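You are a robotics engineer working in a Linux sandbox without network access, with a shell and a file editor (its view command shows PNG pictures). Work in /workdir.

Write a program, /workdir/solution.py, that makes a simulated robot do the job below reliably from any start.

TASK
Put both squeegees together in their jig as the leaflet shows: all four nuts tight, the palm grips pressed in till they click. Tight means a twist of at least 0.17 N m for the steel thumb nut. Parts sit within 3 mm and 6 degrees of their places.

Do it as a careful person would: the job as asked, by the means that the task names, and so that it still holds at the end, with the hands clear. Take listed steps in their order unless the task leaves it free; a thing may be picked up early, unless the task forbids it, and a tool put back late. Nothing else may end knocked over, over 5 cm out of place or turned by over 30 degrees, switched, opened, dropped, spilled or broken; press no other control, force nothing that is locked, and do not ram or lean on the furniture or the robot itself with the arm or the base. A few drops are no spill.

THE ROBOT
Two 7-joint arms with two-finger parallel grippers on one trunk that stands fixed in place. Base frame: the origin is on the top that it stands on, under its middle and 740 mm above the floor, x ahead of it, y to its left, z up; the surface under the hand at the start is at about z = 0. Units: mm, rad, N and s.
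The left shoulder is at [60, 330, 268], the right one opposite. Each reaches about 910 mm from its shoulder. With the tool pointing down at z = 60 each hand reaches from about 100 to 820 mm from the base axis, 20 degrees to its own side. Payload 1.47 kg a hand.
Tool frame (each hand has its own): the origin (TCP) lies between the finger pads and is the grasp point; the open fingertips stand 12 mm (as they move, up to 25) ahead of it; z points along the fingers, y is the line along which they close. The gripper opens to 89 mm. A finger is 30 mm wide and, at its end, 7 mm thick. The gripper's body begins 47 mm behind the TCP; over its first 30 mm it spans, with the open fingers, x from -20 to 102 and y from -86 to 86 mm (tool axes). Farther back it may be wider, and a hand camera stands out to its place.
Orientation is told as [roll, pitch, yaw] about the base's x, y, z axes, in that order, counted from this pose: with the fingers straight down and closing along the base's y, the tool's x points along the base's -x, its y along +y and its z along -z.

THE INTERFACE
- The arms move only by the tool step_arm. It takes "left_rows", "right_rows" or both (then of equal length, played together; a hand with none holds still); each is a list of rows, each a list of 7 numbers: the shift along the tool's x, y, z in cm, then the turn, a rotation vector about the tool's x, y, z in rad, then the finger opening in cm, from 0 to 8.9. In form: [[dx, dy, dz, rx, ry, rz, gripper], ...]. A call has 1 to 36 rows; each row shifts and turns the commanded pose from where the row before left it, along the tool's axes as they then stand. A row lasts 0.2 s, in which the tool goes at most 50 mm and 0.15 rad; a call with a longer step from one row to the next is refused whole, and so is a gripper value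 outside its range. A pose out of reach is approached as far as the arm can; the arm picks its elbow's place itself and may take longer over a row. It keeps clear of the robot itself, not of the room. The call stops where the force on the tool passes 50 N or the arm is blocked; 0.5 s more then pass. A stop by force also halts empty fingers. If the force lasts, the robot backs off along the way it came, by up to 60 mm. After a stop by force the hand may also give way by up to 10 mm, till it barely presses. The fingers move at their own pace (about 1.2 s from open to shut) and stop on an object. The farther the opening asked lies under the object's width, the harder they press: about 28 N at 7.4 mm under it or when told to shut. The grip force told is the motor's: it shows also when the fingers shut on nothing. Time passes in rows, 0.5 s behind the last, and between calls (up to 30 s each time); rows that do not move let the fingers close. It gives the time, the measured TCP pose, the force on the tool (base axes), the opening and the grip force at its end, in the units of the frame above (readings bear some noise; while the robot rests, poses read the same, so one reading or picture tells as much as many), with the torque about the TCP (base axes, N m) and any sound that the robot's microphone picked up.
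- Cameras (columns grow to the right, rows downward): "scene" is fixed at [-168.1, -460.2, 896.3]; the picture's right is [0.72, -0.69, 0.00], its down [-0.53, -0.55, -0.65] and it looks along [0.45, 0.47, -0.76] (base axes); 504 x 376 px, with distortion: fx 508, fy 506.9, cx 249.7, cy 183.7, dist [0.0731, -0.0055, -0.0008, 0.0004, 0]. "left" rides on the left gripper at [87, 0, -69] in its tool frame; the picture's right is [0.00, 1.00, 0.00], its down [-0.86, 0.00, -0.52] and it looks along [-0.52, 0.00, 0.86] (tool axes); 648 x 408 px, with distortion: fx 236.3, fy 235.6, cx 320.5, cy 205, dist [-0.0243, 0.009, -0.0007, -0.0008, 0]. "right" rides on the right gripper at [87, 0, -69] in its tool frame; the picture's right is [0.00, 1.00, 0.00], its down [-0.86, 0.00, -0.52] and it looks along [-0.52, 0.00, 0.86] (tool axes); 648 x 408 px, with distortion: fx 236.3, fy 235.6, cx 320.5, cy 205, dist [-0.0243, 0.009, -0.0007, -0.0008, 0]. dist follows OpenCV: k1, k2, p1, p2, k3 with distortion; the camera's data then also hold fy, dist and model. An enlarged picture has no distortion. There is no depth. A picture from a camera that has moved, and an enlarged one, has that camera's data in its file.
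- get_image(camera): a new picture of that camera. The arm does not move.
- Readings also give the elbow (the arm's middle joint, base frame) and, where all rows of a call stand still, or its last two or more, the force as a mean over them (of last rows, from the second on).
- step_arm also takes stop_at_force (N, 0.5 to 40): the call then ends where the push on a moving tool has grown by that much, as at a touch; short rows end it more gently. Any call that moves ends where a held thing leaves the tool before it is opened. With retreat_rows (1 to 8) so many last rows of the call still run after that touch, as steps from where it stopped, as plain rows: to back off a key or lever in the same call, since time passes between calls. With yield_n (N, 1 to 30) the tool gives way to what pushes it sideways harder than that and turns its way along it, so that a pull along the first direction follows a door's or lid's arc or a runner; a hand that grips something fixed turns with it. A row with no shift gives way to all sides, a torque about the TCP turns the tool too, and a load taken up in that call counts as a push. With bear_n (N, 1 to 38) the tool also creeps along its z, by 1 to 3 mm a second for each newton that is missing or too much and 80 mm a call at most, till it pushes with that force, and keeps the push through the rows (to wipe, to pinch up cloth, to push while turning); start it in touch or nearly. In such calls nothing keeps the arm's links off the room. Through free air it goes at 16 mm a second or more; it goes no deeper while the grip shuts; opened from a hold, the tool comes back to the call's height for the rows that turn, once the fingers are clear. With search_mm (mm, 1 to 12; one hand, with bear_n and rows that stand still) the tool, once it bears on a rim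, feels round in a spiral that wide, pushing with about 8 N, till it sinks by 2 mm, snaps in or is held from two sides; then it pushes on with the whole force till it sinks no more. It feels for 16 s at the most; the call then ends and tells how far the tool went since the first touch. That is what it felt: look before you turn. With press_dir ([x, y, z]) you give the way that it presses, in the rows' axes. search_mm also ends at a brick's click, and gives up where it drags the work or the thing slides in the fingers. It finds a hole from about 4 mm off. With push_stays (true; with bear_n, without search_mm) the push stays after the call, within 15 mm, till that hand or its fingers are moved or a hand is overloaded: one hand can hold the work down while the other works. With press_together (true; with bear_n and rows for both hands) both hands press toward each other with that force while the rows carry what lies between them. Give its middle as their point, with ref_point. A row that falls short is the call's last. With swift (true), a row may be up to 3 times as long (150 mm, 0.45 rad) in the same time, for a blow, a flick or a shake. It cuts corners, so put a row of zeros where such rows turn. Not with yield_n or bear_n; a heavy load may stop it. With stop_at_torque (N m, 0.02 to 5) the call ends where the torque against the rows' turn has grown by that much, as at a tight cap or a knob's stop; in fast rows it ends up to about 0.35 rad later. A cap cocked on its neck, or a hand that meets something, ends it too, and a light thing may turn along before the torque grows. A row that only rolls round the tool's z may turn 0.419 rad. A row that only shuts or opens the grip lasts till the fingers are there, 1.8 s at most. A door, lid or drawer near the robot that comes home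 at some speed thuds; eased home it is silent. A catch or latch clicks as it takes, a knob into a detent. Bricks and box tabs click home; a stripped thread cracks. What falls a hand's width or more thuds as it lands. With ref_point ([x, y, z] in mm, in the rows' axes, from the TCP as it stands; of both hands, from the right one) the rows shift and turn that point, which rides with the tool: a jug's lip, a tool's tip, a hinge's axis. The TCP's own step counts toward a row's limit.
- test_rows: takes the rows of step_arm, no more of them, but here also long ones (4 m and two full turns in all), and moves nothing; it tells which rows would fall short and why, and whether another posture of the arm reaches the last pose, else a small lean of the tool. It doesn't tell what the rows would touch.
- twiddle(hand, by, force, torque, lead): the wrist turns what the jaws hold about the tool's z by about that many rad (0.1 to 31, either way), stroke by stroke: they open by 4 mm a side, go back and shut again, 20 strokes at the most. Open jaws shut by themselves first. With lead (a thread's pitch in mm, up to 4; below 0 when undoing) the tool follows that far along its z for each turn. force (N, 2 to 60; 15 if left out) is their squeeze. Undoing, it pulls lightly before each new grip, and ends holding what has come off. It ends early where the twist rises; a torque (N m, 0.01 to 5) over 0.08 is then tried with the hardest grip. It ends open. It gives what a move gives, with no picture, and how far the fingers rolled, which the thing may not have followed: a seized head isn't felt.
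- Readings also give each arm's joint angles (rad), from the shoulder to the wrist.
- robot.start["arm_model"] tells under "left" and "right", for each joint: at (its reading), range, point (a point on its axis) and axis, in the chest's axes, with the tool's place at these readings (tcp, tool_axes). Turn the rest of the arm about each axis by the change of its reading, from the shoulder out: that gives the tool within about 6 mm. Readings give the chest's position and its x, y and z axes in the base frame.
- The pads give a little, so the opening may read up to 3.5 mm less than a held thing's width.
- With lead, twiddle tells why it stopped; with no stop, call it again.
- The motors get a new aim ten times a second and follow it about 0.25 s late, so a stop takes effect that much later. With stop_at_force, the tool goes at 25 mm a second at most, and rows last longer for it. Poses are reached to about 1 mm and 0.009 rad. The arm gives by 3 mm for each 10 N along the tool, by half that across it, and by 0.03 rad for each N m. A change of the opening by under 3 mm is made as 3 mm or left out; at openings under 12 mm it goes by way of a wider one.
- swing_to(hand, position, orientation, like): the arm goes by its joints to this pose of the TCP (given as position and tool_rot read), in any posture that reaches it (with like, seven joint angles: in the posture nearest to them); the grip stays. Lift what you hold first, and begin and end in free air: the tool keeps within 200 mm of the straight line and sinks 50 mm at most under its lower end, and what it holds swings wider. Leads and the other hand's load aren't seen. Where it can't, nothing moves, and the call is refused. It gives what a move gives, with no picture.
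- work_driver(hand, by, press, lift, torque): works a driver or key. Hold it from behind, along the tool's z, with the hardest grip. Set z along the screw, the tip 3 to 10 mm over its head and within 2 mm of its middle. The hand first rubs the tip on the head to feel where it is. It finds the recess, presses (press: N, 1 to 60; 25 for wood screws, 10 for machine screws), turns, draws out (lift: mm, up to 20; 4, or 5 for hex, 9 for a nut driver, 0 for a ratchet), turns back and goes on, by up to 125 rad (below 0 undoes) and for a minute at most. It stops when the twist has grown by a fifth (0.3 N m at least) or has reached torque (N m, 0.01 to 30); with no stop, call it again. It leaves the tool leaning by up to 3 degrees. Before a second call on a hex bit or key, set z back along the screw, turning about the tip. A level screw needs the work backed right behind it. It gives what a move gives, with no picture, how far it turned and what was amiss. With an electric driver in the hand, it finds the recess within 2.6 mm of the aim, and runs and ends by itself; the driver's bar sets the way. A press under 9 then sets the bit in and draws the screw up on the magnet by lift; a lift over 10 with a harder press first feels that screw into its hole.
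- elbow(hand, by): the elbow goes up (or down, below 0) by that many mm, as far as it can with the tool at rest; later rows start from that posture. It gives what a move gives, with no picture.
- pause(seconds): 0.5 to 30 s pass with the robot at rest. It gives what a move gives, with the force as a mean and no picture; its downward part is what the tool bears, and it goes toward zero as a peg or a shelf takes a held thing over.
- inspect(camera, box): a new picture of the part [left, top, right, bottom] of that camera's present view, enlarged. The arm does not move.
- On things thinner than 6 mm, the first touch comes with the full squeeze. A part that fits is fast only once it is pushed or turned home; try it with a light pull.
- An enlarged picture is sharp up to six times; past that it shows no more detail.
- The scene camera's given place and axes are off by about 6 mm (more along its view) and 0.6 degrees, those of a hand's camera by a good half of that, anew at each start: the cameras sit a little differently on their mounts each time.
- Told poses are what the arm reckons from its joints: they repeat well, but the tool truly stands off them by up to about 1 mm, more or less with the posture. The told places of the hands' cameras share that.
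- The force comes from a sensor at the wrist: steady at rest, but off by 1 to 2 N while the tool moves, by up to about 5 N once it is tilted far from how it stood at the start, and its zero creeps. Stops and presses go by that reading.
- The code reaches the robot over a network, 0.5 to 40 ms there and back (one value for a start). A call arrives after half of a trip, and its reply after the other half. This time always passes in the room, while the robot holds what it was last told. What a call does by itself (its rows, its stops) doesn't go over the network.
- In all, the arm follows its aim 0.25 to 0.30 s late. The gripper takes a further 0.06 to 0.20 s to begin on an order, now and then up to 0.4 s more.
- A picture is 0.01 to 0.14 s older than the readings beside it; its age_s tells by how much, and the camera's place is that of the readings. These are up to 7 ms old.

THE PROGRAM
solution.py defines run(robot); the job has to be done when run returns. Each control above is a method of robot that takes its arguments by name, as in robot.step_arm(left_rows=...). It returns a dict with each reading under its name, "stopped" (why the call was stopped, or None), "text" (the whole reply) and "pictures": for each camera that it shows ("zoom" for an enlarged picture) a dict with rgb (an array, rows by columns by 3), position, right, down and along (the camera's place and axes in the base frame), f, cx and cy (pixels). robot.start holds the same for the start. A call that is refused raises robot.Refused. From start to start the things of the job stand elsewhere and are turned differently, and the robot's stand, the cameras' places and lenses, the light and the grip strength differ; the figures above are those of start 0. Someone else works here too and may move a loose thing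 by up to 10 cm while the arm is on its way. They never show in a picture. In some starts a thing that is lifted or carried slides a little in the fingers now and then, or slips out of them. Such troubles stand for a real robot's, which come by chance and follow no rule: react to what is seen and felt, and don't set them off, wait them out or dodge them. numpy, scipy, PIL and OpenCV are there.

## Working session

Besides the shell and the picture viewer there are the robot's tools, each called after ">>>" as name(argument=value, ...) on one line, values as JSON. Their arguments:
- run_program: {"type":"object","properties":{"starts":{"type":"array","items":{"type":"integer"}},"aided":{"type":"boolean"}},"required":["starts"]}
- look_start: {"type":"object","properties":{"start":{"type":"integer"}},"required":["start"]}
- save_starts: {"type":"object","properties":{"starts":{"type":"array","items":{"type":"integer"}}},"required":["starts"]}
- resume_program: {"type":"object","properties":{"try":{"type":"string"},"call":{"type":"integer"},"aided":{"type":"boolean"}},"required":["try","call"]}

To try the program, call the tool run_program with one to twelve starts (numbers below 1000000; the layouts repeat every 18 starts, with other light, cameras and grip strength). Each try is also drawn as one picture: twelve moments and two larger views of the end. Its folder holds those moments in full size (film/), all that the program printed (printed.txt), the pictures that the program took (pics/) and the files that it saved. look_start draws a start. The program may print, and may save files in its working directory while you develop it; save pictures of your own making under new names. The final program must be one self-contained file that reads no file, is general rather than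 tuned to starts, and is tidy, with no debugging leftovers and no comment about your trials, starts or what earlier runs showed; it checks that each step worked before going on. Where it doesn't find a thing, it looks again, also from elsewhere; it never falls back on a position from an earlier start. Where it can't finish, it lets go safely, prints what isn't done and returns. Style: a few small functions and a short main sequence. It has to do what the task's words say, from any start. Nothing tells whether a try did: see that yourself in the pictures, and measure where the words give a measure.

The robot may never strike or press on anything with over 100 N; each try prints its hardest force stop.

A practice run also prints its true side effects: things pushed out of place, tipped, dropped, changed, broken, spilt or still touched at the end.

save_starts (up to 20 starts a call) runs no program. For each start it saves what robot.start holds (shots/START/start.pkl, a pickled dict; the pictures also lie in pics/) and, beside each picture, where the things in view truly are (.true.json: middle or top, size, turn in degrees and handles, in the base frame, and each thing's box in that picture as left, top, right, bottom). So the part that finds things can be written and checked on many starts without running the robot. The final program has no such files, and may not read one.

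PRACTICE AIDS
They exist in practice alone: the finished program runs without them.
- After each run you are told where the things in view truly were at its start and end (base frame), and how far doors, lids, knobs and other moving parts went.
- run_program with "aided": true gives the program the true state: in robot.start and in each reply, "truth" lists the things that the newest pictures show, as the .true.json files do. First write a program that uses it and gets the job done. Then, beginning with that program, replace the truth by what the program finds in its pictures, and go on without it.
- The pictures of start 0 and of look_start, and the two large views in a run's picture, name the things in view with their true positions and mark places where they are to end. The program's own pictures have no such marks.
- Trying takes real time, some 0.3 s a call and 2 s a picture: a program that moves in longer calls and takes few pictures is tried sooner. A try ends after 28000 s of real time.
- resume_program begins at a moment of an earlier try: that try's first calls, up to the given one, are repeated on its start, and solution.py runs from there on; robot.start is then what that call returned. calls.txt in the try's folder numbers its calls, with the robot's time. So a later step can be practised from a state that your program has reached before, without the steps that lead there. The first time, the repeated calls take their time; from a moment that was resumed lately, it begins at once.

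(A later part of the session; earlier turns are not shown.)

```bash
cd /workdir && ls && cat mk.sh && wc -l src/* && cat t_log.py
```

```text
base.py
col.py
dev.py
ds.py
e1.py
ed.py
errs007.pkl
f1.py
f2.py
f3.py
f4.py
f5.py
fall.py
g1.py
g2.py
g3.py
g4.py
geo2.py
geo3.py
geo4.py
geo5.py
geo_fit.py
hv.py
kin.py
lint.py
m1.py
m2.py
m3.py
m4.py
m5.py
m6.py
m7.py
mf.py
mk.sh
mm.py
mont.py
mv.py
n1.py
n2.py
n3.py
pics
pl1.py
r1.py
runs
s1.py
shots
show_truth.py
sl.py
sol_017.py
sol_020.py
solution.py
src
src_017
src_020
src_023
src_026
src_029
src_old1
src_old2
start0
t1.py
t_collect.py
t_drop.py
t_log.py
t_mech.py
t_mech2.py
t_near.py
t_opt.py
t_probe.py
t_r12.py
t_side.py
t_slip.py
t_util.py
t_way.py
tc.py
ti.py
tj.py
tk.py
tr.py
ts.py
v
#!/bin/sh
cd /workdir && cat src/a_geom.py src/b_vision.py src/b_models.py src/b_search.py src/c_arm.py src/d_cell.py src/e_plan.py src/f_main.py "$@" > solution.py && python -c "import solution"
   97 src/a_geom.py
  124 src/b_models.py
  300 src/b_search.py
  255 src/b_vision.py
  263 src/c_arm.py
  196 src/d_cell.py
  206 src/e_plan.py
  307 src/f_main.py
 1748 total

import pickle, time, traceback
np.set_printoptions(precision=1,suppress=True,linewidth=200)
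LOG=[None]; SPY=[None]; CELL_=[None]; SEATS=[]; RESUME=None; SAVE_ALL=False
def log(*a):
    if LOG[0] is None: LOG[0]=open('log.txt','w')
    print(f'[{SPY[0].n} {SPY[0].t:.0f}s]',*a,file=LOG[0],flush=True)
def show(T):
    l,y=lean_and_yaw(T[:3,:3]); return f"{T[:3,3]} y{np.degrees(y):.1f}"+(f" lean{np.degrees(l[:2])}" if np.abs(l).max()>0.003 else '')+(' INV' if T[2,2]<-0.9 else '')
def showtool(T): return show(T@pose(axes=FINGERS_DOWN))
def delta(T): return f"{T[:3,3]}r{np.degrees(turn_of(T))}"
def overlay(view,items):
    im=view.rgb[:,:,::-1].copy()
    for shape,frame in items:
        p,t,w=shape.seen_from(carry(inv(frame),view.camera[:3,3])); p=carry(frame,p)
        ok=np.ones(len(p),bool) if any(s is shape for s,_ in view.screens) else view.shows(p)
        for u,v in view.project(p[ok]): cv2.circle(im,(int(u*16),int(v*16)),12,(0,0,255),-1,cv2.LINE_AA,4)
    return im
def save(views,items,name):
    if views: cv2.imwrite(f'o{SPY[0].n:04d}_{name.replace(" ","_")}.jpg',np.hstack([overlay(v,items)[:400,:640] for v in views[:2]]))
class Spy:
    def __init__(s,robot): s.r=robot; s.start=robot.start; s.Refused=robot.Refused; s.truth=[]; s.n=0; s.t=0; s.counts=defaultdict(int); s.real=defaultdict(float)
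    def __getattr__(s,name):
        def call(**k):
            s.n+=1; s.counts[name]+=1; t0=time.time(); r=getattr(s.r,name)(**k); s.real[name]+=time.time()-t0; s.t=r.get('t',s.t); s.last=r
            if r.get('pictures'): s.truth=r.get('truth',[])
            extra=' / '.join(l[:170] for l in r['text'].split('\n') if not l.startswith(('left_','right_','chest','t:','truth')) and 'joints allow' not in l)
            if name=='elbow': log('     ~ elbow',k,r[k['hand']+'_joint angles'][:4],r[k['hand']+'_elbow'])
            elif name=='twiddle' or 'bear_n' in k or (r.get('stopped') and 'stop_at_force' not in k) or 'heard' in r['text'] or 'short' in r['text'] and name=='step_arm':
                log('     ~',name,{a:b for a,b in k.items() if 'rows' not in a and a not in('press_dir','hand','lead','torque')},'|',extra.replace('; the commanded pose is now the measured one','').replace('tool went since the first touch','went').replace('it sank and bears again, or is held from two sides','SANK').replace('the twist at the wrist rose to the torque asked for','TORQUE'))
            return r
        return call
def truth(thing):
    w=thing.kind.name.split(); T=[t for t in SPY[0].truth if all(x in t['name'] for x in w)]
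    if not T: return ''
    t=min(T,key=lambda t:np.linalg.norm(thing.middle()-t['centre']))
    return f"| true d{thing.middle()-t['centre']} y{t['yaw']} tilt{t['tilt']}"
def patch(owner,name):
    def deco(f):
        old=getattr(owner,name) if owner else globals()[name]; new=lambda *a,**k:f(old,*a,**k)
        setattr(owner,name,new) if owner else globals().__setitem__(name,new)
    return deco
LOOKS=[[]]; VIEWS={}
@patch(Arm,'view')
def _(old,arm,*a):
    v=old(arm,*a); LOOKS[0]=LOOKS[0][-1:]+[v]
    VIEWS[SPY[0].n]=dict(side=arm.side,tool=arm.tool,mount=arm.mount,width=arm.width,load=arm.load and (ALL.index(arm.load.kind),arm.load.frame)); pickle.dump(VIEWS,open('views.pkl','wb')); return v
@patch(None,'calibrate')
def _(old,shape,frame,views,doubt):
    e,f,s=old(shape,frame,views,doubt); log('calib',len(views),delta(e),show(f),round(s,2)); return e,f,s
@patch(Cell,'survey')
def _(old,cell):
    old(cell); log('survey',[show(l.frame) for l in cell.leaflet],'; '.join(f"{k.name[:8]} "+' '.join(f"{g.score:.2f}" for g in cell.likeliest(k)[:5 if k is NUT else 3 if k is PALM_GRIP else 2]) for k in KINDS))
@patch(Cell,'examine')
def _(old,cell,guess,others,fallen):
    t=old(cell,guess,others,fallen)
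    log('examine',guess.kind.name,guess.middle().round(),round(guess.score,2),cell.busy.side,'->',t and f"{show(t.frame)} sc {t.score:.2f} {truth(t)}")
    if t is None or SAVE_ALL or guess.score>1.5: save(LOOKS[0],[(t or guess).solid()],'examine')
    return t
@patch(None,'plan')
def _(old,cell,thing,seats):
    n=SPY[0].n; m=old(cell,thing,seats)
    if m is None: log(' plan None calls',SPY[0].n-n); return m
    log(' plan',m.arm.side,f'open {m.opening:.0f}'+' ROUGH'*m.hold.rough,f'cost {m.hold.cost:.1f}+{m.pick.cost:.1f}+{m.puts[0].cost:.1f}','from',showtool(m.pick.tool),'to',showtool(m.puts[0].tool),'seat' if m.puts[0].seat else 'ASIDE','calls',SPY[0].n-n); return m
@patch(None,'approach')
def _(old,cell,thing,move):
    try: g=old(cell,thing,move)
    except Trouble: save(LOOKS[0][-1:],[thing.solid()],'pick'); log('  last look',round(LASTFIT[0],2)); raise
    log('  last look',delta(inv(move.pick.frame)@thing.frame),'sc',round(LASTFIT[0],2)); return g
@patch(None,'pick')
def _(old,cell,arm,thing,hold,grasp):
    old(cell,arm,thing,hold,grasp); log('  picked: w',arm.width,'hold off',delta(arm.load.frame@inv(thing.frame)@grasp))
@patch(Arm,'watch_load')
def _(old,arm,view):
    f=arm.load.frame; old(arm,view); d=pose_change(f,arm.load.frame); odd=np.abs(d[:3]).max()>1.5 or np.abs(d[3:]).max()>0.015 or arm.load.score<0.55
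    if odd or np.abs(d[:3]).max()>0.45: log('   in hand',d[:3],np.degrees(d[3:]),round(arm.load.score,2),'SLID' if odd else '')
    if odd or SAVE_ALL: save([view],[(arm.load.kind.shape,arm.tool@arm.load.frame)],'held')
@patch(None,'sight_seat')
def _(old,cell,arm,seat,turn):
    f=seat.base.frame; CUR[0]=(seat,turn)
    try: old(cell,arm,seat,turn)
    except Trouble: log('  sight failed',round(LASTFIT[0],2)); save(LOOKS[0],[seat.base.solid()],'sight'); raise
    log('  sight',delta(inv(f)@seat.base.frame),'sc',round(LASTFIT[0],2),'load sc',round(arm.load.score,2))
    if SAVE_ALL: save(LOOKS[0],[seat.base.solid()],'sight')
@patch(None,'seat_of')
def _(old,cell,thing,seats):
    f=[s.base.frame for s in seats]; r=old(cell,thing,seats)
    for s,g in zip(seats,f):
        if s.base.frame is not g: log('  base corrected',delta(inv(g)@s.base.frame),'part',delta(inv(s.frame())@thing.frame),r is s)
    return r
LASTFIT=[0,None]; CUR=[None]
@patch(None,'fit')
def _(old,*a,**k):
    r=old(*a,**k); LASTFIT[:]=r[::-1]; return r
def rel(arm):
    if arm.load and CUR[0] and CUR[0][0].kind is arm.load.kind: return 'part vs seat '+delta(inv(CUR[0][0].frame()@CUR[0][1])@arm.tool@arm.load.frame)
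    return f'z {arm.tool[2,3]:.1f}'
@patch(Arm,'lower_to')
def _(old,arm,height,*a,**k):
    t=old(arm,height,*a,**k)
    if t or arm.load: log('   lowered',t,f'over goal {arm.tool[2,3]-height:.1f}',rel(arm))
    return t
@patch(Arm,'press')
def _(old,arm,*a,**k):
    z=arm.tool[:3,3]; t=old(arm,*a,**k); log('   pressed',f'by {arm.tool[:3,3]-z}',rel(arm)); return t
@patch(Arm,'sweep')
def _(old,arm,shift,bearing):
    z=arm.tool[:3,3]; old(arm,shift,bearing); log('   swept',showtool(arm.tool),'top' if bearing else 'behind',shift,'went',arm.tool[:3,3]-z)
@patch(Arm,'twist')
def _(old,arm,*a,**k):
    p=arm.tool[:3,3]; t=old(arm,*a,**k); log('   twisted',arm.tool[:3,3]-p,arm.tool[:3,3]); return t
@patch(None,'push')
def _(old,cell,arm,seat,point,force):
    ok=old(cell,arm,seat,point,force); log('   push',round(ok,1),'clicks',[a.clicked for a in cell.arms]); return ok
@patch(None,'seen_in_place')
def _(old,cell,seat):
    ok=old(cell,seat); p=Thing(seat.kind,LASTFIT[1],LASTFIT[0]); log('  check',ok,delta(inv(seat.frame())@p.frame),f'sc {p.score:.2f}',truth(p))
    if not ok or SAVE_ALL: save(LOOKS[0],[p.solid()],'check')
    return ok
def print(*a,**k):
    import builtins
    if 'file' in k: return builtins.print(*a,**k)
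    t=str(a[0])
    if t.startswith('Trouble: '): log('TROUBLE',t[9:],'at',showtool(CELL_[0].busy.tool) if CELL_[0].busy else '')
    else: log('PRINT',t)
    if VERBOSE[0] or t.startswith(('Stopped','Both')): builtins.print(t[:110])
VERBOSE=[False]
ALL=KINDS+[LEAFLET]
pack=lambda things:[(ALL.index(t.kind),t.frame,t.score) for t in things]
unpack=lambda rows:[Thing(ALL[k],f,s) for k,f,s in rows]
@patch(Cell,'find')
def _(old,cell,kind,places=()):
    if RESUME and kind is JIG and cell.assembly: return cell.assembly.pop(0)
    pickle.dump(dict(guesses=pack(cell.guesses),leaflet=pack(cell.leaflet),assembly=pack(cell.assembly),surveys=cell.surveys,busy=cell.arms.index(cell.busy),clearings=cell.clearings,
        arms=[{k:getattr(a,k) for k in('aim','opening','mount')} for a in cell.arms],done=[s.done and cell.assembly.index(s.part) for s in SEATS]),open(f'state{SPY[0].n:04d}.pkl','wb'))
    log('FIND',kind.name); return old(cell,kind,places)
@patch(Seat,'__init__')
def _(old,seat,*a,**k):
    old(seat,*a,**k); SEATS.append(seat)
    if RESUME and len(SEATS)<=len(STATE['done']) and STATE['done'][len(SEATS)-1]: seat.part=STATE['things'][STATE['done'][len(SEATS)-1]]; seat.done=True; CELL_[0].filled.append(seat)
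    if RESUME and len(SEATS)==1: CELL_[0].assembly=list(STATE['things'])
@patch(None,'fill')
def _(old,cell,*seats):
    if not all(s.done for s in seats): old(cell,*[s for s in seats if not s.done])
@patch(Cell,'follow_jig')
def _(old,cell):
    f=cell.assembly[0].frame; old(cell); log('  follow jig',delta(inv(f)@cell.assembly[0].frame))
@patch(Cell,'get_ready')
def _(old,cell):
    CELL_[0]=cell
    if not RESUME: return old(cell)
    STATE['things']=unpack(STATE['assembly']); cell.assembly=list(STATE['things']); cell.guesses=unpack([(k,f,HANDLED if s==0.99 else s) for k,f,s in STATE['guesses']]); cell.leaflet=unpack(STATE['leaflet']); cell.surveys=STATE['surveys']; cell.busy=cell.arms[STATE['busy']]; c=STATE['clearings']; cell.clearings=c if np.shape(c[0])==(4,4) else [flat((a+b)/2,np.arctan2(*(b-a)[1::-1])) for a,b in zip(c[::2],c[1::2])]
    for a,d in zip(cell.arms,STATE['arms']): a.__dict__.update(d)
STATE={}
@patch(None,'run')
def _(old,robot):
    t0=time.time(); spy=SPY[0]=Spy(robot)
    if RESUME:
        folder=f'/workdir/runs/{RESUME[0]}'; STATE.update(pickle.load(open(f'{folder}/state{RESUME[1]:04d}.pkl','rb'))); spy.n=RESUME[1]
        spy.start={**pickle.load(open(f'{folder}/first.pkl','rb')),**{k:v for k,v in robot.start.items() if k not in('pictures','truth')}}
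    pickle.dump(dict(spy.start),open('first.pkl','wb'))
    try: old(spy)
    finally: log('END',dict(spy.counts),{k:round(v) for k,v in spy.real.items()},f'real {time.time()-t0:.0f}s cpu {time.process_time():.0f}')
```

```bash
cd /workdir && ./mk.sh t_log.py && wc -l solution.py
```

```text
1911 solution.py
```

>>> run_program(starts=[733,727,722,728,735,731,720,721,723,724,725,726])

```text
start 733: the program ran to its end; ended at 1539 s after 695 calls; force stops 0; side effects: none; picture: runs/035_start733/film.png
truly, at the start (base frame, mm): squeegee jig middle [370.0, -20.0, 12.0], turned -90.0 degrees; long squeegee holder middle [541.0, 345.0, 25.0], turned 149.0 degrees; green squeegee rubber middle [389.0, -315.0, 20.0], turned -90.0 degrees; long clamp strip middle [314.0, 275.0, 19.0], turned -90.0 degrees; short squeegee holder middle [538.0, -369.0, 25.0], turned 126.0 degrees; orange squeegee rubber middle [389.0, 275.0, 20.0], turned -90.0 degrees; short clamp strip middle [314.0, -315.0, 19.0], turned -90.0 degrees; steel thumb nut middle [138.0, 387.0, 9.0], turned -105.0 degrees; steel thumb nut middle [271.0, 280.0, 17.0], turned -4.0 degrees; palm grip middle [227.0, 151.0, 16.0], turned -76.0 degrees; steel thumb nut middle [250.0, -360.0, 17.0], turned -90.0 degrees; palm grip middle [250.0, -245.0, 16.0], turned -90.0 degrees; squeegees parts board middle [380.0, -315.0, 8.0], turned -90.0 degrees; squeegees parts board middle [380.0, 275.0, 8.0], turned -90.0 degrees; leaflet middle [659.0, -30.0, 133.0], turned -90.0 degrees
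truly, at the end (base frame, mm): squeegee jig middle [370.0, -20.0, 12.0], turned -90.0 degrees; long squeegee holder middle [440.0, -20.0, 35.0], turned -90.0 degrees; green squeegee rubber middle [408.0, -19.0, 29.0], turned -90.0 degrees; long clamp strip middle [417.0, -20.0, 38.0], turned -90.0 degrees; short squeegee holder middle [318.0, -20.0, 35.0], turned -90.0 degrees; orange squeegee rubber middle [286.0, -20.0, 29.0], turned -90.0 degrees; short clamp strip middle [294.0, -20.0, 38.0], turned -90.0 degrees; steel thumb nut middle [417.0, 40.0, 51.0], turned 173.0 degrees; steel thumb nut middle [294.0, -62.0, 51.0], turned -58.0 degrees; palm grip middle [457.0, -20.0, 48.0], turned -90.0 degrees; steel thumb nut middle [417.0, -80.0, 51.0], turned -59.0 degrees; steel thumb nut middle [294.0, 22.0, 51.0], turned 20.0 degrees; palm grip middle [335.0, -20.0, 48.0], turned -90.0 degrees
Both squeegees are put together.

start 727: the program ran to its end; ended at 1834 s after 784 calls; force stops 0; side effects: none; picture: runs/035_start727/film.png
truly, at the start (base frame, mm): squeegee jig middle [320.0, -70.0, 12.0], turned -90.0 degrees; long squeegee holder middle [495.0, 273.0, 25.0], turned -174.0 degrees; green squeegee rubber middle [339.0, -365.0, 20.0], turned -90.0 degrees; long clamp strip middle [264.0, 225.0, 19.0], turned -90.0 degrees; short squeegee holder middle [501.0, -415.0, 25.0], turned 124.0 degrees; orange squeegee rubber middle [339.0, 225.0, 20.0], turned -90.0 degrees; short clamp strip middle [264.0, -365.0, 19.0], turned -90.0 degrees; steel thumb nut middle [176.0, 290.0, 17.0], turned 2.0 degrees; steel thumb nut middle [165.0, 366.0, 17.0], turned -90.0 degrees; palm grip middle [150.0, 113.0, 14.0], turned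 120.0 degrees; palm grip middle [203.0, -311.0, 16.0], turned 101.0 degrees; squeegees parts board middle [330.0, -365.0, 8.0], turned -90.0 degrees; leaflet middle [605.0, -70.0, 133.0], turned -90.0 degrees; squeegees parts board middle [330.0, 225.0, 8.0], turned -90.0 degrees
truly, at the end (base frame, mm): squeegee jig middle [320.0, -70.0, 12.0], turned -90.0 degrees; long squeegee holder middle [390.0, -70.0, 35.0], turned -90.0 degrees; green squeegee rubber middle [358.0, -69.0, 29.0], turned -90.0 degrees; long clamp strip middle [367.0, -69.0, 38.0], turned -91.0 degrees; short squeegee holder middle [268.0, -69.0, 35.0], turned -90.0 degrees; orange squeegee rubber middle [235.0, -69.0, 29.0], turned -90.0 degrees; short clamp strip middle [244.0, -69.0, 38.0], turned 89.0 degrees; steel thumb nut middle [244.0, -111.0, 51.0], turned -46.0 degrees; steel thumb nut middle [366.0, -9.0, 51.0], turned -175.0 degrees; palm grip middle [407.0, -70.0, 48.0], turned 90.0 degrees; steel thumb nut middle [366.0, -129.0, 51.0], turned 54.0 degrees; steel thumb nut middle [244.0, -27.0, 51.0], turned -78.0 degrees; palm grip middle [285.0, -69.0, 48.0], turned 90.0 degrees; squeegees parts board middle [330.0, -365.0, 8.0], turned -90.0 degrees
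Both squeegees are put together.

start 722: the program ran to its end; ended at 1727 s after 765 calls; force stops 0; side effects: none; picture: runs/035_start722/film.png
truly, at the start (base frame, mm): squeegee jig middle [370.0, -120.0, 12.0], turned -90.0 degrees; long squeegee holder middle [564.0, 241.0, 24.0], turned 121.0 degrees; green squeegee rubber middle [389.0, -415.0, 20.0], turned -90.0 degrees; long clamp strip middle [314.0, 175.0, 19.0], turned -90.0 degrees; short squeegee holder middle [514.0, -542.0, 25.0], turned 68.0 degrees; orange squeegee rubber middle [389.0, 175.0, 20.0], turned -90.0 degrees; short clamp strip middle [314.0, -415.0, 19.0], turned -90.0 degrees; steel thumb nut middle [107.0, 187.0, 9.0], turned -119.0 degrees; steel thumb nut middle [197.0, 299.0, 11.0], turned 87.0 degrees; palm grip middle [242.0, 57.0, 16.0], turned 8.0 degrees; steel thumb nut middle [255.0, -426.0, 17.0], turned 169.0 degrees; steel thumb nut middle [266.0, -577.0, 11.0], turned 0.0 degrees; palm grip middle [250.0, -345.0, 16.0], turned -90.0 degrees; leaflet middle [655.0, -120.0, 133.0], turned -90.0 degrees; squeegees parts board middle [380.0, 175.0, 8.0], turned -90.0 degrees; squeegees parts board middle [380.0, -415.0, 8.0], turned -90.0 degrees
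truly, at the end (base frame, mm): squeegee jig middle [370.0, -120.0, 12.0], turned -90.0 degrees; long squeegee holder middle [440.0, -120.0, 35.0], turned -90.0 degrees; green squeegee rubber middle [408.0, -120.0, 29.0], turned -90.0 degrees; long clamp strip middle [417.0, -120.0, 38.0], turned -90.0 degrees; short squeegee holder middle [318.0, -119.0, 35.0], turned -90.0 degrees; orange squeegee rubber middle [285.0, -120.0, 29.0], turned -90.0 degrees; short clamp strip middle [294.0, -119.0, 38.0], turned 90.0 degrees; steel thumb nut middle [417.0, -60.0, 51.0], turned -100.0 degrees; steel thumb nut middle [294.0, -161.0, 51.0], turned -114.0 degrees; palm grip middle [457.0, -120.0, 48.0], turned 90.0 degrees; steel thumb nut middle [417.0, -180.0, 51.0], turned 179.0 degrees; steel thumb nut middle [294.0, -77.0, 51.0], turned 167.0 degrees; palm grip middle [335.0, -119.0, 48.0], turned 90.0 degrees; squeegees parts board middle [380.0, -415.0, 8.0], turned -90.0 degrees
Both squeegees are put together.

start 728: the program ran to its end; ended at 2177 s after 973 calls; force stops 0; side effects: none; picture: runs/035_start728/film.png
truly, at the start (base frame, mm): squeegee jig middle [258.0, -74.0, 12.0], turned 84.0 degrees; long squeegee holder middle [437.0, 225.0, 25.0], turned -90.0 degrees; green squeegee rubber middle [339.0, -365.0, 20.0], turned -90.0 degrees; long clamp strip middle [264.0, 225.0, 19.0], turned -90.0 degrees; short squeegee holder middle [438.0, -365.0, 25.0], turned -90.0 degrees; orange squeegee rubber middle [339.0, 225.0, 20.0], turned -90.0 degrees; short clamp strip middle [264.0, -365.0, 19.0], turned -90.0 degrees; steel thumb nut middle [138.0, 204.0, 11.0], turned 79.0 degrees; steel thumb nut middle [76.0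, 220.0, 9.0], turned -170.0 degrees; palm grip middle [242.0, 369.0, 16.0], turned -178.0 degrees; steel thumb nut middle [210.0, -374.0, 17.0], turned 51.0 degrees; palm grip middle [200.0, -295.0, 16.0], turned -90.0 degrees; leaflet middle [605.0, -70.0, 133.0], turned -90.0 degrees; squeegees parts board middle [330.0, -365.0, 8.0], turned -90.0 degrees; squeegees parts board middle [330.0, 225.0, 8.0], turned -90.0 degrees
truly, at the end (base frame, mm): squeegee jig middle [258.0, -74.0, 12.0], turned 84.0 degrees; long squeegee holder middle [189.0, -66.0, 35.0], turned 83.0 degrees; green squeegee rubber middle [221.0, -69.0, 29.0], turned 83.0 degrees; long clamp strip middle [212.0, -69.0, 38.0], turned -96.0 degrees; short squeegee holder middle [310.0, -80.0, 35.0], turned 84.0 degrees; orange squeegee rubber middle [343.0, -84.0, 29.0], turned 83.0 degrees; short clamp strip middle [334.0, -83.0, 38.0], turned 83.0 degrees; steel thumb nut middle [329.0, -125.0, 51.0], turned 114.0 degrees; steel thumb nut middle [339.0, -41.0, 51.0], turned -139.0 degrees; palm grip middle [294.0, -78.0, 48.0], turned 84.0 degrees; steel thumb nut middle [205.0, -128.0, 51.0], turned 9.0 degrees; steel thumb nut middle [219.0, -9.0, 51.0], turned 176.0 degrees; palm grip middle [172.0, -64.0, 48.0], turned -97.0 degrees; squeegees parts board middle [330.0, -365.0, 8.0], turned -90.0 degrees
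Both squeegees are put together.

start 735: the program ran to its end; ended at 2028 s after 1115 calls; force stops 0; side effects: none; picture: runs/035_start735/film.png
truly, at the start (base frame, mm): squeegee jig middle [320.0, -70.0, 12.0], turned -90.0 degrees; long squeegee holder middle [438.0, 225.0, 25.0], turned -90.0 degrees; green squeegee rubber middle [339.0, -365.0, 20.0], turned -90.0 degrees; long clamp strip middle [264.0, 225.0, 19.0], turned -90.0 degrees; short squeegee holder middle [448.0, -409.0, 25.0], turned -109.0 degrees; orange squeegee rubber middle [339.0, 225.0, 20.0], turned -90.0 degrees; short clamp strip middle [264.0, -365.0, 19.0], turned -90.0 degrees; steel thumb nut middle [163.0, 367.0, 17.0], turned 61.0 degrees; palm grip middle [156.0, 106.0, 15.0], turned -105.0 degrees; steel thumb nut middle [200.0, -368.0, 17.0], turned -11.0 degrees; steel thumb nut middle [145.0, -454.0, 11.0], turned 89.0 degrees; palm grip middle [200.0, -295.0, 16.0], turned -90.0 degrees; leaflet middle [608.0, -58.0, 133.0], turned -89.0 degrees; squeegees parts board middle [330.0, 225.0, 8.0], turned -90.0 degrees
truly, at the end (base frame, mm): squeegee jig middle [320.0, -70.0, 12.0], turned -90.0 degrees; long squeegee holder middle [390.0, -70.0, 35.0], turned -90.0 degrees; green squeegee rubber middle [358.0, -70.0, 29.0], turned -90.0 degrees; long clamp strip middle [366.0, -69.0, 38.0], turned -90.0 degrees; short squeegee holder middle [268.0, -70.0, 35.0], turned -90.0 degrees; orange squeegee rubber middle [236.0, -71.0, 29.0], turned -90.0 degrees; short clamp strip middle [245.0, -70.0, 38.0], turned 90.0 degrees; steel thumb nut middle [245.0, -28.0, 51.0], turned -24.0 degrees; steel thumb nut middle [245.0, -112.0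, 51.0], turned 167.0 degrees; palm grip middle [407.0, -70.0, 48.0], turned -90.0 degrees; steel thumb nut middle [366.0, -130.0, 51.0], turned -40.0 degrees; steel thumb nut middle [366.0, -10.0, 51.0], turned -140.0 degrees; palm grip middle [285.0, -70.0, 48.0], turned -90.0 degrees; squeegees parts board middle [330.0, -365.0, 8.0], turned -90.0 degrees
Both squeegees are put together.

start 731: the program ran to its end; ended at 1830 s after 997 calls; force stops 0; side effects: none; picture: runs/035_start731/film.png
truly, at the start (base frame, mm): squeegee jig middle [370.0, -120.0, 12.0], turned -90.0 degrees; long squeegee holder middle [562.0, 303.0, 24.0], turned 134.0 degrees; green squeegee rubber middle [389.0, -415.0, 20.0], turned -90.0 degrees; long clamp strip middle [314.0, 175.0, 19.0], turned -90.0 degrees; short squeegee holder middle [517.0, -499.0, 25.0], turned 16.0 degrees; orange squeegee rubber middle [389.0, 175.0, 20.0], turned -90.0 degrees; short clamp strip middle [314.0, -415.0, 19.0], turned -90.0 degrees; steel thumb nut middle [105.0, 242.0, 9.0], turned -142.0 degrees; steel thumb nut middle [121.0, 192.0, 9.0], turned 11.0 degrees; palm grip middle [116.0, 87.0, 8.0], turned 118.0 degrees; steel thumb nut middle [250.0, -460.0, 17.0], turned -90.0 degrees; steel thumb nut middle [142.0, -573.0, 9.0], turned -52.0 degrees; palm grip middle [250.0, -345.0, 16.0], turned -90.0 degrees; leaflet middle [658.0, -124.0, 133.0], turned -91.0 degrees; squeegees parts board middle [380.0, 175.0, 8.0], turned -90.0 degrees; squeegees parts board middle [380.0, -415.0, 8.0], turned -90.0 degrees
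truly, at the end (base frame, mm): squeegee jig middle [370.0, -120.0, 12.0], turned -90.0 degrees; long squeegee holder middle [440.0, -120.0, 35.0], turned -90.0 degrees; green squeegee rubber middle [408.0, -120.0, 29.0], turned -90.0 degrees; long clamp strip middle [416.0, -119.0, 38.0], turned -90.0 degrees; short squeegee holder middle [317.0, -120.0, 35.0], turned -90.0 degrees; orange squeegee rubber middle [285.0, -120.0, 29.0], turned -91.0 degrees; short clamp strip middle [295.0, -120.0, 38.0], turned 90.0 degrees; steel thumb nut middle [294.0, -162.0, 51.0], turned -135.0 degrees; steel thumb nut middle [309.0, -99.0, 53.0], turned 75.0 degrees; palm grip middle [116.0, 87.0, 8.0], turned 118.0 degrees; steel thumb nut middle [416.0, -60.0, 51.0], turned -33.0 degrees; steel thumb nut middle [416.0, -180.0, 51.0], turned 38.0 degrees; palm grip middle [250.0, -345.0, 16.0], turned -90.0 degrees; squeegees parts board middle [380.0, -415.0, 8.0], turned -90.0 degrees
Stopped, since no thumb nut is to be seen. Not fitted: thumb nut, palm grip, palm grip.

start 720: the program ran to its end; ended at 1572 s after 703 calls; force stops 0; side effects: none; picture: runs/035_start720/film.png
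truly, at the start (base frame, mm): squeegee jig middle [370.0, -20.0, 12.0], turned -90.0 degrees; long squeegee holder middle [513.0, 352.0, 25.0], turned 69.0 degrees; green squeegee rubber middle [389.0, -315.0, 20.0], turned -90.0 degrees; long clamp strip middle [314.0, 275.0, 19.0], turned -90.0 degrees; short squeegee holder middle [488.0, -315.0, 25.0], turned -90.0 degrees; orange squeegee rubber middle [389.0, 275.0, 20.0], turned -90.0 degrees; short clamp strip middle [314.0, -315.0, 19.0], turned -90.0 degrees; steel thumb nut middle [151.0, 229.0, 9.0], turned -22.0 degrees; steel thumb nut middle [233.0, 362.0, 17.0], turned -22.0 degrees; palm grip middle [234.0, 147.0, 16.0], turned 144.0 degrees; steel thumb nut middle [250.0, -360.0, 17.0], turned -90.0 degrees; steel thumb nut middle [243.0, -459.0, 17.0], turned 104.0 degrees; palm grip middle [250.0, -245.0, 16.0], turned -90.0 degrees; squeegees parts board middle [380.0, -315.0, 8.0], turned -90.0 degrees; leaflet middle [662.0, -47.0, 133.0], turned -89.0 degrees; squeegees parts board middle [380.0, 275.0, 8.0], turned -90.0 degrees
truly, at the end (base frame, mm): squeegee jig middle [370.0, -20.0, 12.0], turned -90.0 degrees; long squeegee holder middle [440.0, -20.0, 35.0], turned -90.0 degrees; green squeegee rubber middle [408.0, -20.0, 29.0], turned -90.0 degrees; long clamp strip middle [417.0, -20.0, 38.0], turned -90.0 degrees; short squeegee holder middle [318.0, -19.0, 35.0], turned -90.0 degrees; orange squeegee rubber middle [286.0, -20.0, 29.0], turned -90.0 degrees; short clamp strip middle [295.0, -19.0, 38.0], turned -90.0 degrees; steel thumb nut middle [294.0, 23.0, 51.0], turned -53.0 degrees; steel thumb nut middle [295.0, -61.0, 51.0], turned -106.0 degrees; palm grip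 middle [335.0, -19.0, 48.0], turned 90.0 degrees; steel thumb nut middle [417.0, -80.0, 51.0], turned -60.0 degrees; steel thumb nut middle [417.0, 40.0, 51.0], turned -172.0 degrees; palm grip middle [457.0, -20.0, 48.0], turned -90.0 degrees
Both squeegees are put together.

start 721: the program ran to its end; ended at 1600 s after 665 calls; force stops 0; side effects: none; picture: runs/035_start721/film.png
truly, at the start (base frame, mm): squeegee jig middle [370.0, 180.0, 12.0], turned -90.0 degrees; long squeegee holder middle [540.0, 504.0, 25.0], turned -143.0 degrees; green squeegee rubber middle [389.0, -115.0, 20.0], turned -90.0 degrees; long clamp strip middle [314.0, 475.0, 19.0], turned -90.0 degrees; short squeegee holder middle [514.0, -215.0, 25.0], turned -2.0 degrees; orange squeegee rubber middle [389.0, 475.0, 20.0], turned -90.0 degrees; short clamp strip middle [314.0, -115.0, 19.0], turned -90.0 degrees; steel thumb nut middle [252.0, 586.0, 17.0], turned -173.0 degrees; steel thumb nut middle [263.0, 441.0, 17.0], turned 53.0 degrees; palm grip middle [183.0, 630.0, 13.0], turned 166.0 degrees; steel thumb nut middle [250.0, -160.0, 17.0], turned -90.0 degrees; steel thumb nut middle [61.0, -202.0, 9.0], turned -43.0 degrees; palm grip middle [261.0, -83.0, 16.0], turned 66.0 degrees; squeegees parts board middle [380.0, -115.0, 8.0], turned -90.0 degrees; leaflet middle [660.0, 181.0, 133.0], turned -91.0 degrees
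truly, at the end (base frame, mm): squeegee jig middle [370.0, 180.0, 12.0], turned -90.0 degrees; long squeegee holder middle [440.0, 180.0, 35.0], turned -90.0 degrees; green squeegee rubber middle [408.0, 181.0, 29.0], turned -90.0 degrees; long clamp strip middle [417.0, 181.0, 38.0], turned 90.0 degrees; short squeegee holder middle [318.0, 180.0, 35.0], turned -90.0 degrees; orange squeegee rubber middle [286.0, 180.0, 29.0], turned -90.0 degrees; short clamp strip middle [295.0, 180.0, 38.0], turned -90.0 degrees; steel thumb nut middle [416.0, 120.0, 51.0], turned 94.0 degrees; steel thumb nut middle [294.0, 222.0, 51.0], turned -17.0 degrees; palm grip middle [457.0, 180.0, 48.0], turned 90.0 degrees; steel thumb nut middle [416.0, 240.0, 51.0], turned -23.0 degrees; steel thumb nut middle [294.0, 138.0, 51.0], turned -72.0 degrees; palm grip middle [335.0, 180.0, 48.0], turned 90.0 degrees; squeegees parts board middle [380.0, 475.0, 8.0], turned -90.0 degrees
Both squeegees are put together.

start 723: the program ran to its end; ended at 1695 s after 748 calls; force stops 0; side effects: none; picture: runs/035_start723/film.png
truly, at the start (base frame, mm): squeegee jig middle [370.0, -120.0, 12.0], turned -90.0 degrees; long squeegee holder middle [532.0, 241.0, 25.0], turned 24.0 degrees; green squeegee rubber middle [389.0, -415.0, 20.0], turned -90.0 degrees; long clamp strip middle [306.0, 170.0, 19.0], turned -91.0 degrees; short squeegee holder middle [541.0, -498.0, 25.0], turned -91.0 degrees; orange squeegee rubber middle [381.0, 169.0, 20.0], turned -91.0 degrees; short clamp strip middle [314.0, -415.0, 19.0], turned -90.0 degrees; steel thumb nut middle [214.0, 262.0, 17.0], turned 85.0 degrees; steel thumb nut middle [206.0, 169.0,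 17.0], turned -64.0 degrees; palm grip middle [177.0, 92.0, 8.0], turned -85.0 degrees; steel thumb nut middle [272.0, -461.0, 17.0], turned 177.0 degrees; steel thumb nut middle [217.0, -517.0, 17.0], turned 28.0 degrees; palm grip middle [255.0, -365.0, 16.0], turned 81.0 degrees; squeegees parts board middle [372.0, 170.0, 8.0], turned -91.0 degrees; squeegees parts board middle [380.0, -415.0, 8.0], turned -90.0 degrees; leaflet middle [655.0, -120.0, 133.0], turned -90.0 degrees
truly, at the end (base frame, mm): squeegee jig middle [370.0, -120.0, 12.0], turned -90.0 degrees; long squeegee holder middle [440.0, -119.0, 35.0], turned -90.0 degrees; green squeegee rubber middle [408.0, -119.0, 29.0], turned -90.0 degrees; long clamp strip middle [417.0, -119.0, 38.0], turned -90.0 degrees; short squeegee holder middle [318.0, -119.0, 35.0], turned -90.0 degrees; orange squeegee rubber middle [286.0, -119.0, 29.0], turned -90.0 degrees; short clamp strip middle [295.0, -119.0, 38.0], turned 90.0 degrees; steel thumb nut middle [295.0, -161.0, 51.0], turned 51.0 degrees; steel thumb nut middle [295.0, -77.0, 51.0], turned -84.0 degrees; palm grip middle [457.0, -119.0, 48.0], turned -90.0 degrees; steel thumb nut middle [417.0, -59.0, 51.0], turned -132.0 degrees; steel thumb nut middle [417.0, -179.0, 51.0], turned 98.0 degrees; palm grip middle [335.0, -119.0, 48.0], turned -90.0 degrees; squeegees parts board middle [380.0, -415.0, 8.0], turned -90.0 degrees
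Both squeegees are put together.

start 724: the program ran to its end; ended at 1614 s after 710 calls; force stops 0; side effects: none; picture: runs/035_start724/film.png
truly, at the start (base frame, mm): squeegee jig middle [370.0, -70.0, 12.0], turned -90.0 degrees; long squeegee holder middle [553.0, 284.0, 25.0], turned -33.0 degrees; green squeegee rubber middle [389.0, -365.0, 20.0], turned -90.0 degrees; long clamp strip middle [314.0, 225.0, 19.0], turned -90.0 degrees; short squeegee holder middle [546.0, -443.0, 25.0], turned 6.0 degrees; orange squeegee rubber middle [389.0, 225.0, 20.0], turned -90.0 degrees; short clamp strip middle [314.0, -365.0, 19.0], turned -90.0 degrees; steel thumb nut middle [232.0, 342.0, 17.0], turned 62.0 degrees; steel thumb nut middle [114.0, 212.0, 9.0], turned -97.0 degrees; palm grip middle [204.0, 168.0, 15.0], turned 21.0 degrees; steel thumb nut middle [260.0, -371.0, 17.0], turned -115.0 degrees; steel thumb nut middle [234.0, -484.0, 17.0], turned -166.0 degrees; palm grip middle [250.0, -295.0, 16.0], turned -90.0 degrees; squeegees parts board middle [380.0, 225.0, 8.0], turned -90.0 degrees; leaflet middle [661.0, -69.0, 133.0], turned -91.0 degrees; squeegees parts board middle [380.0, -365.0, 8.0], turned -90.0 degrees
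truly, at the end (base frame, mm): squeegee jig middle [370.0, -70.0, 12.0], turned -90.0 degrees; long squeegee holder middle [440.0, -69.0, 35.0], turned -90.0 degrees; green squeegee rubber middle [408.0, -69.0, 29.0], turned -90.0 degrees; long clamp strip middle [417.0, -69.0, 38.0], turned -90.0 degrees; short squeegee holder middle [318.0, -70.0, 35.0], turned -90.0 degrees; orange squeegee rubber middle [286.0, -70.0, 29.0], turned -90.0 degrees; short clamp strip middle [295.0, -70.0, 38.0], turned 90.0 degrees; steel thumb nut middle [295.0, -112.0, 51.0], turned -11.0 degrees; steel thumb nut middle [295.0, -28.0, 51.0], turned -98.0 degrees; palm grip middle [457.0, -69.0, 48.0], turned 90.0 degrees; steel thumb nut middle [417.0, -129.0, 51.0], turned -42.0 degrees; steel thumb nut middle [417.0, -9.0, 51.0], turned -106.0 degrees; palm grip middle [335.0, -70.0, 48.0], turned -90.0 degrees; squeegees parts board middle [380.0, -365.0, 8.0], turned -90.0 degrees
Both squeegees are put together.

start 725: the program ran to its end; ended at 1692 s after 734 calls; force stops 0; side effects: none; picture: runs/035_start725/film.png
truly, at the start (base frame, mm): squeegee jig middle [370.0, -120.0, 12.0], turned -90.0 degrees; long squeegee holder middle [487.0, 175.0, 25.0], turned -90.0 degrees; green squeegee rubber middle [389.0, -415.0, 20.0], turned -90.0 degrees; long clamp strip middle [314.0, 175.0, 19.0], turned -90.0 degrees; short squeegee holder middle [501.0, -525.0, 25.0], turned 90.0 degrees; orange squeegee rubber middle [389.0, 175.0, 20.0], turned -90.0 degrees; short clamp strip middle [314.0, -415.0, 19.0], turned -90.0 degrees; steel thumb nut middle [126.0, 190.0, 9.0], turned 170.0 degrees; steel thumb nut middle [176.0, 205.0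, 9.0], turned 155.0 degrees; palm grip middle [183.0, 88.0, 13.0], turned -11.0 degrees; steel thumb nut middle [250.0, -460.0, 17.0], turned -90.0 degrees; steel thumb nut middle [85.0, -498.0, 9.0], turned 3.0 degrees; palm grip middle [261.0, -369.0, 16.0], turned -87.0 degrees; leaflet middle [655.0, -120.0, 133.0], turned -90.0 degrees; squeegees parts board middle [380.0, 175.0, 8.0], turned -90.0 degrees
truly, at the end (base frame, mm): squeegee jig middle [370.0, -120.0, 12.0], turned -90.0 degrees; long squeegee holder middle [440.0, -119.0, 35.0], turned -90.0 degrees; green squeegee rubber middle [408.0, -120.0, 29.0], turned -90.0 degrees; long clamp strip middle [417.0, -120.0, 38.0], turned -90.0 degrees; short squeegee holder middle [318.0, -120.0, 35.0], turned -90.0 degrees; orange squeegee rubber middle [285.0, -120.0, 29.0], turned -90.0 degrees; short clamp strip middle [295.0, -120.0, 38.0], turned 90.0 degrees; steel thumb nut middle [295.0, -78.0, 51.0], turned 149.0 degrees; steel thumb nut middle [417.0, -59.0, 51.0], turned 144.0 degrees; palm grip middle [457.0, -119.0, 48.0], turned 90.0 degrees; steel thumb nut middle [295.0, -162.0, 51.0], turned -36.0 degrees; steel thumb nut middle [417.0, -179.0, 51.0], turned 101.0 degrees; palm grip middle [335.0, -120.0, 48.0], turned 90.0 degrees; squeegees parts board middle [380.0, -415.0, 8.0], turned -90.0 degrees
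Both squeegees are put together.

start 726: the program ran to its end; ended at 2962 s after 4254 calls; force stops 0; side effects: none; picture: runs/035_start726/film.png
truly, at the start (base frame, mm): squeegee jig middle [370.0, -20.0, 12.0], turned -90.0 degrees; long squeegee holder middle [475.0, 305.0, 25.0], turned -88.0 degrees; green squeegee rubber middle [389.0, -315.0, 20.0], turned -90.0 degrees; long clamp strip middle [302.0, 300.0, 19.0], turned -88.0 degrees; short squeegee holder middle [501.0, -398.0, 25.0], turned 67.0 degrees; orange squeegee rubber middle [377.0, 302.0, 20.0], turned -88.0 degrees; short clamp strip middle [314.0, -315.0, 19.0], turned -90.0 degrees; steel thumb nut middle [72.0, 224.0, 9.0], turned 167.0 degrees; steel thumb nut middle [205.0, 353.0, 17.0], turned -126.0 degrees; palm grip middle [215.0, 200.0, 16.0], turned -3.0 degrees; steel thumb nut middle [247.0, -341.0, 17.0], turned -25.0 degrees; steel thumb nut middle [217.0, -423.0, 17.0], turned -113.0 degrees; palm grip middle [250.0, -245.0, 16.0], turned -90.0 degrees; squeegees parts board middle [380.0, -315.0, 8.0], turned -90.0 degrees; squeegees parts board middle [368.0, 302.0, 8.0], turned -88.0 degrees; leaflet middle [655.0, -20.0, 133.0], turned -90.0 degrees
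truly, at the end (base frame, mm): squeegee jig middle [370.0, -20.0, 12.0], turned -90.0 degrees; long squeegee holder middle [440.0, -20.0, 35.0], turned -90.0 degrees; green squeegee rubber middle [408.0, -20.0, 29.0], turned -90.0 degrees; long clamp strip middle [416.0, -19.0, 38.0], turned -89.0 degrees; short squeegee holder middle [318.0, -19.0, 35.0], turned -90.0 degrees; orange squeegee rubber middle [286.0, -19.0, 29.0], turned -90.0 degrees; short clamp strip middle [295.0, -19.0, 38.0], turned -90.0 degrees; steel thumb nut middle [417.0, 40.0, 51.0], turned -122.0 degrees; steel thumb nut middle [295.0, -61.0, 51.0], turned 144.0 degrees; palm grip middle [457.0, -20.0, 48.0], turned -90.0 degrees; steel thumb nut middle [295.0, 23.0, 51.0], turned 31.0 degrees; steel thumb nut middle [417.0, -80.0, 51.0], turned -62.0 degrees; palm grip middle [335.0, -19.0, 48.0], turned -90.0 degrees
Both squeegees are put together.
```

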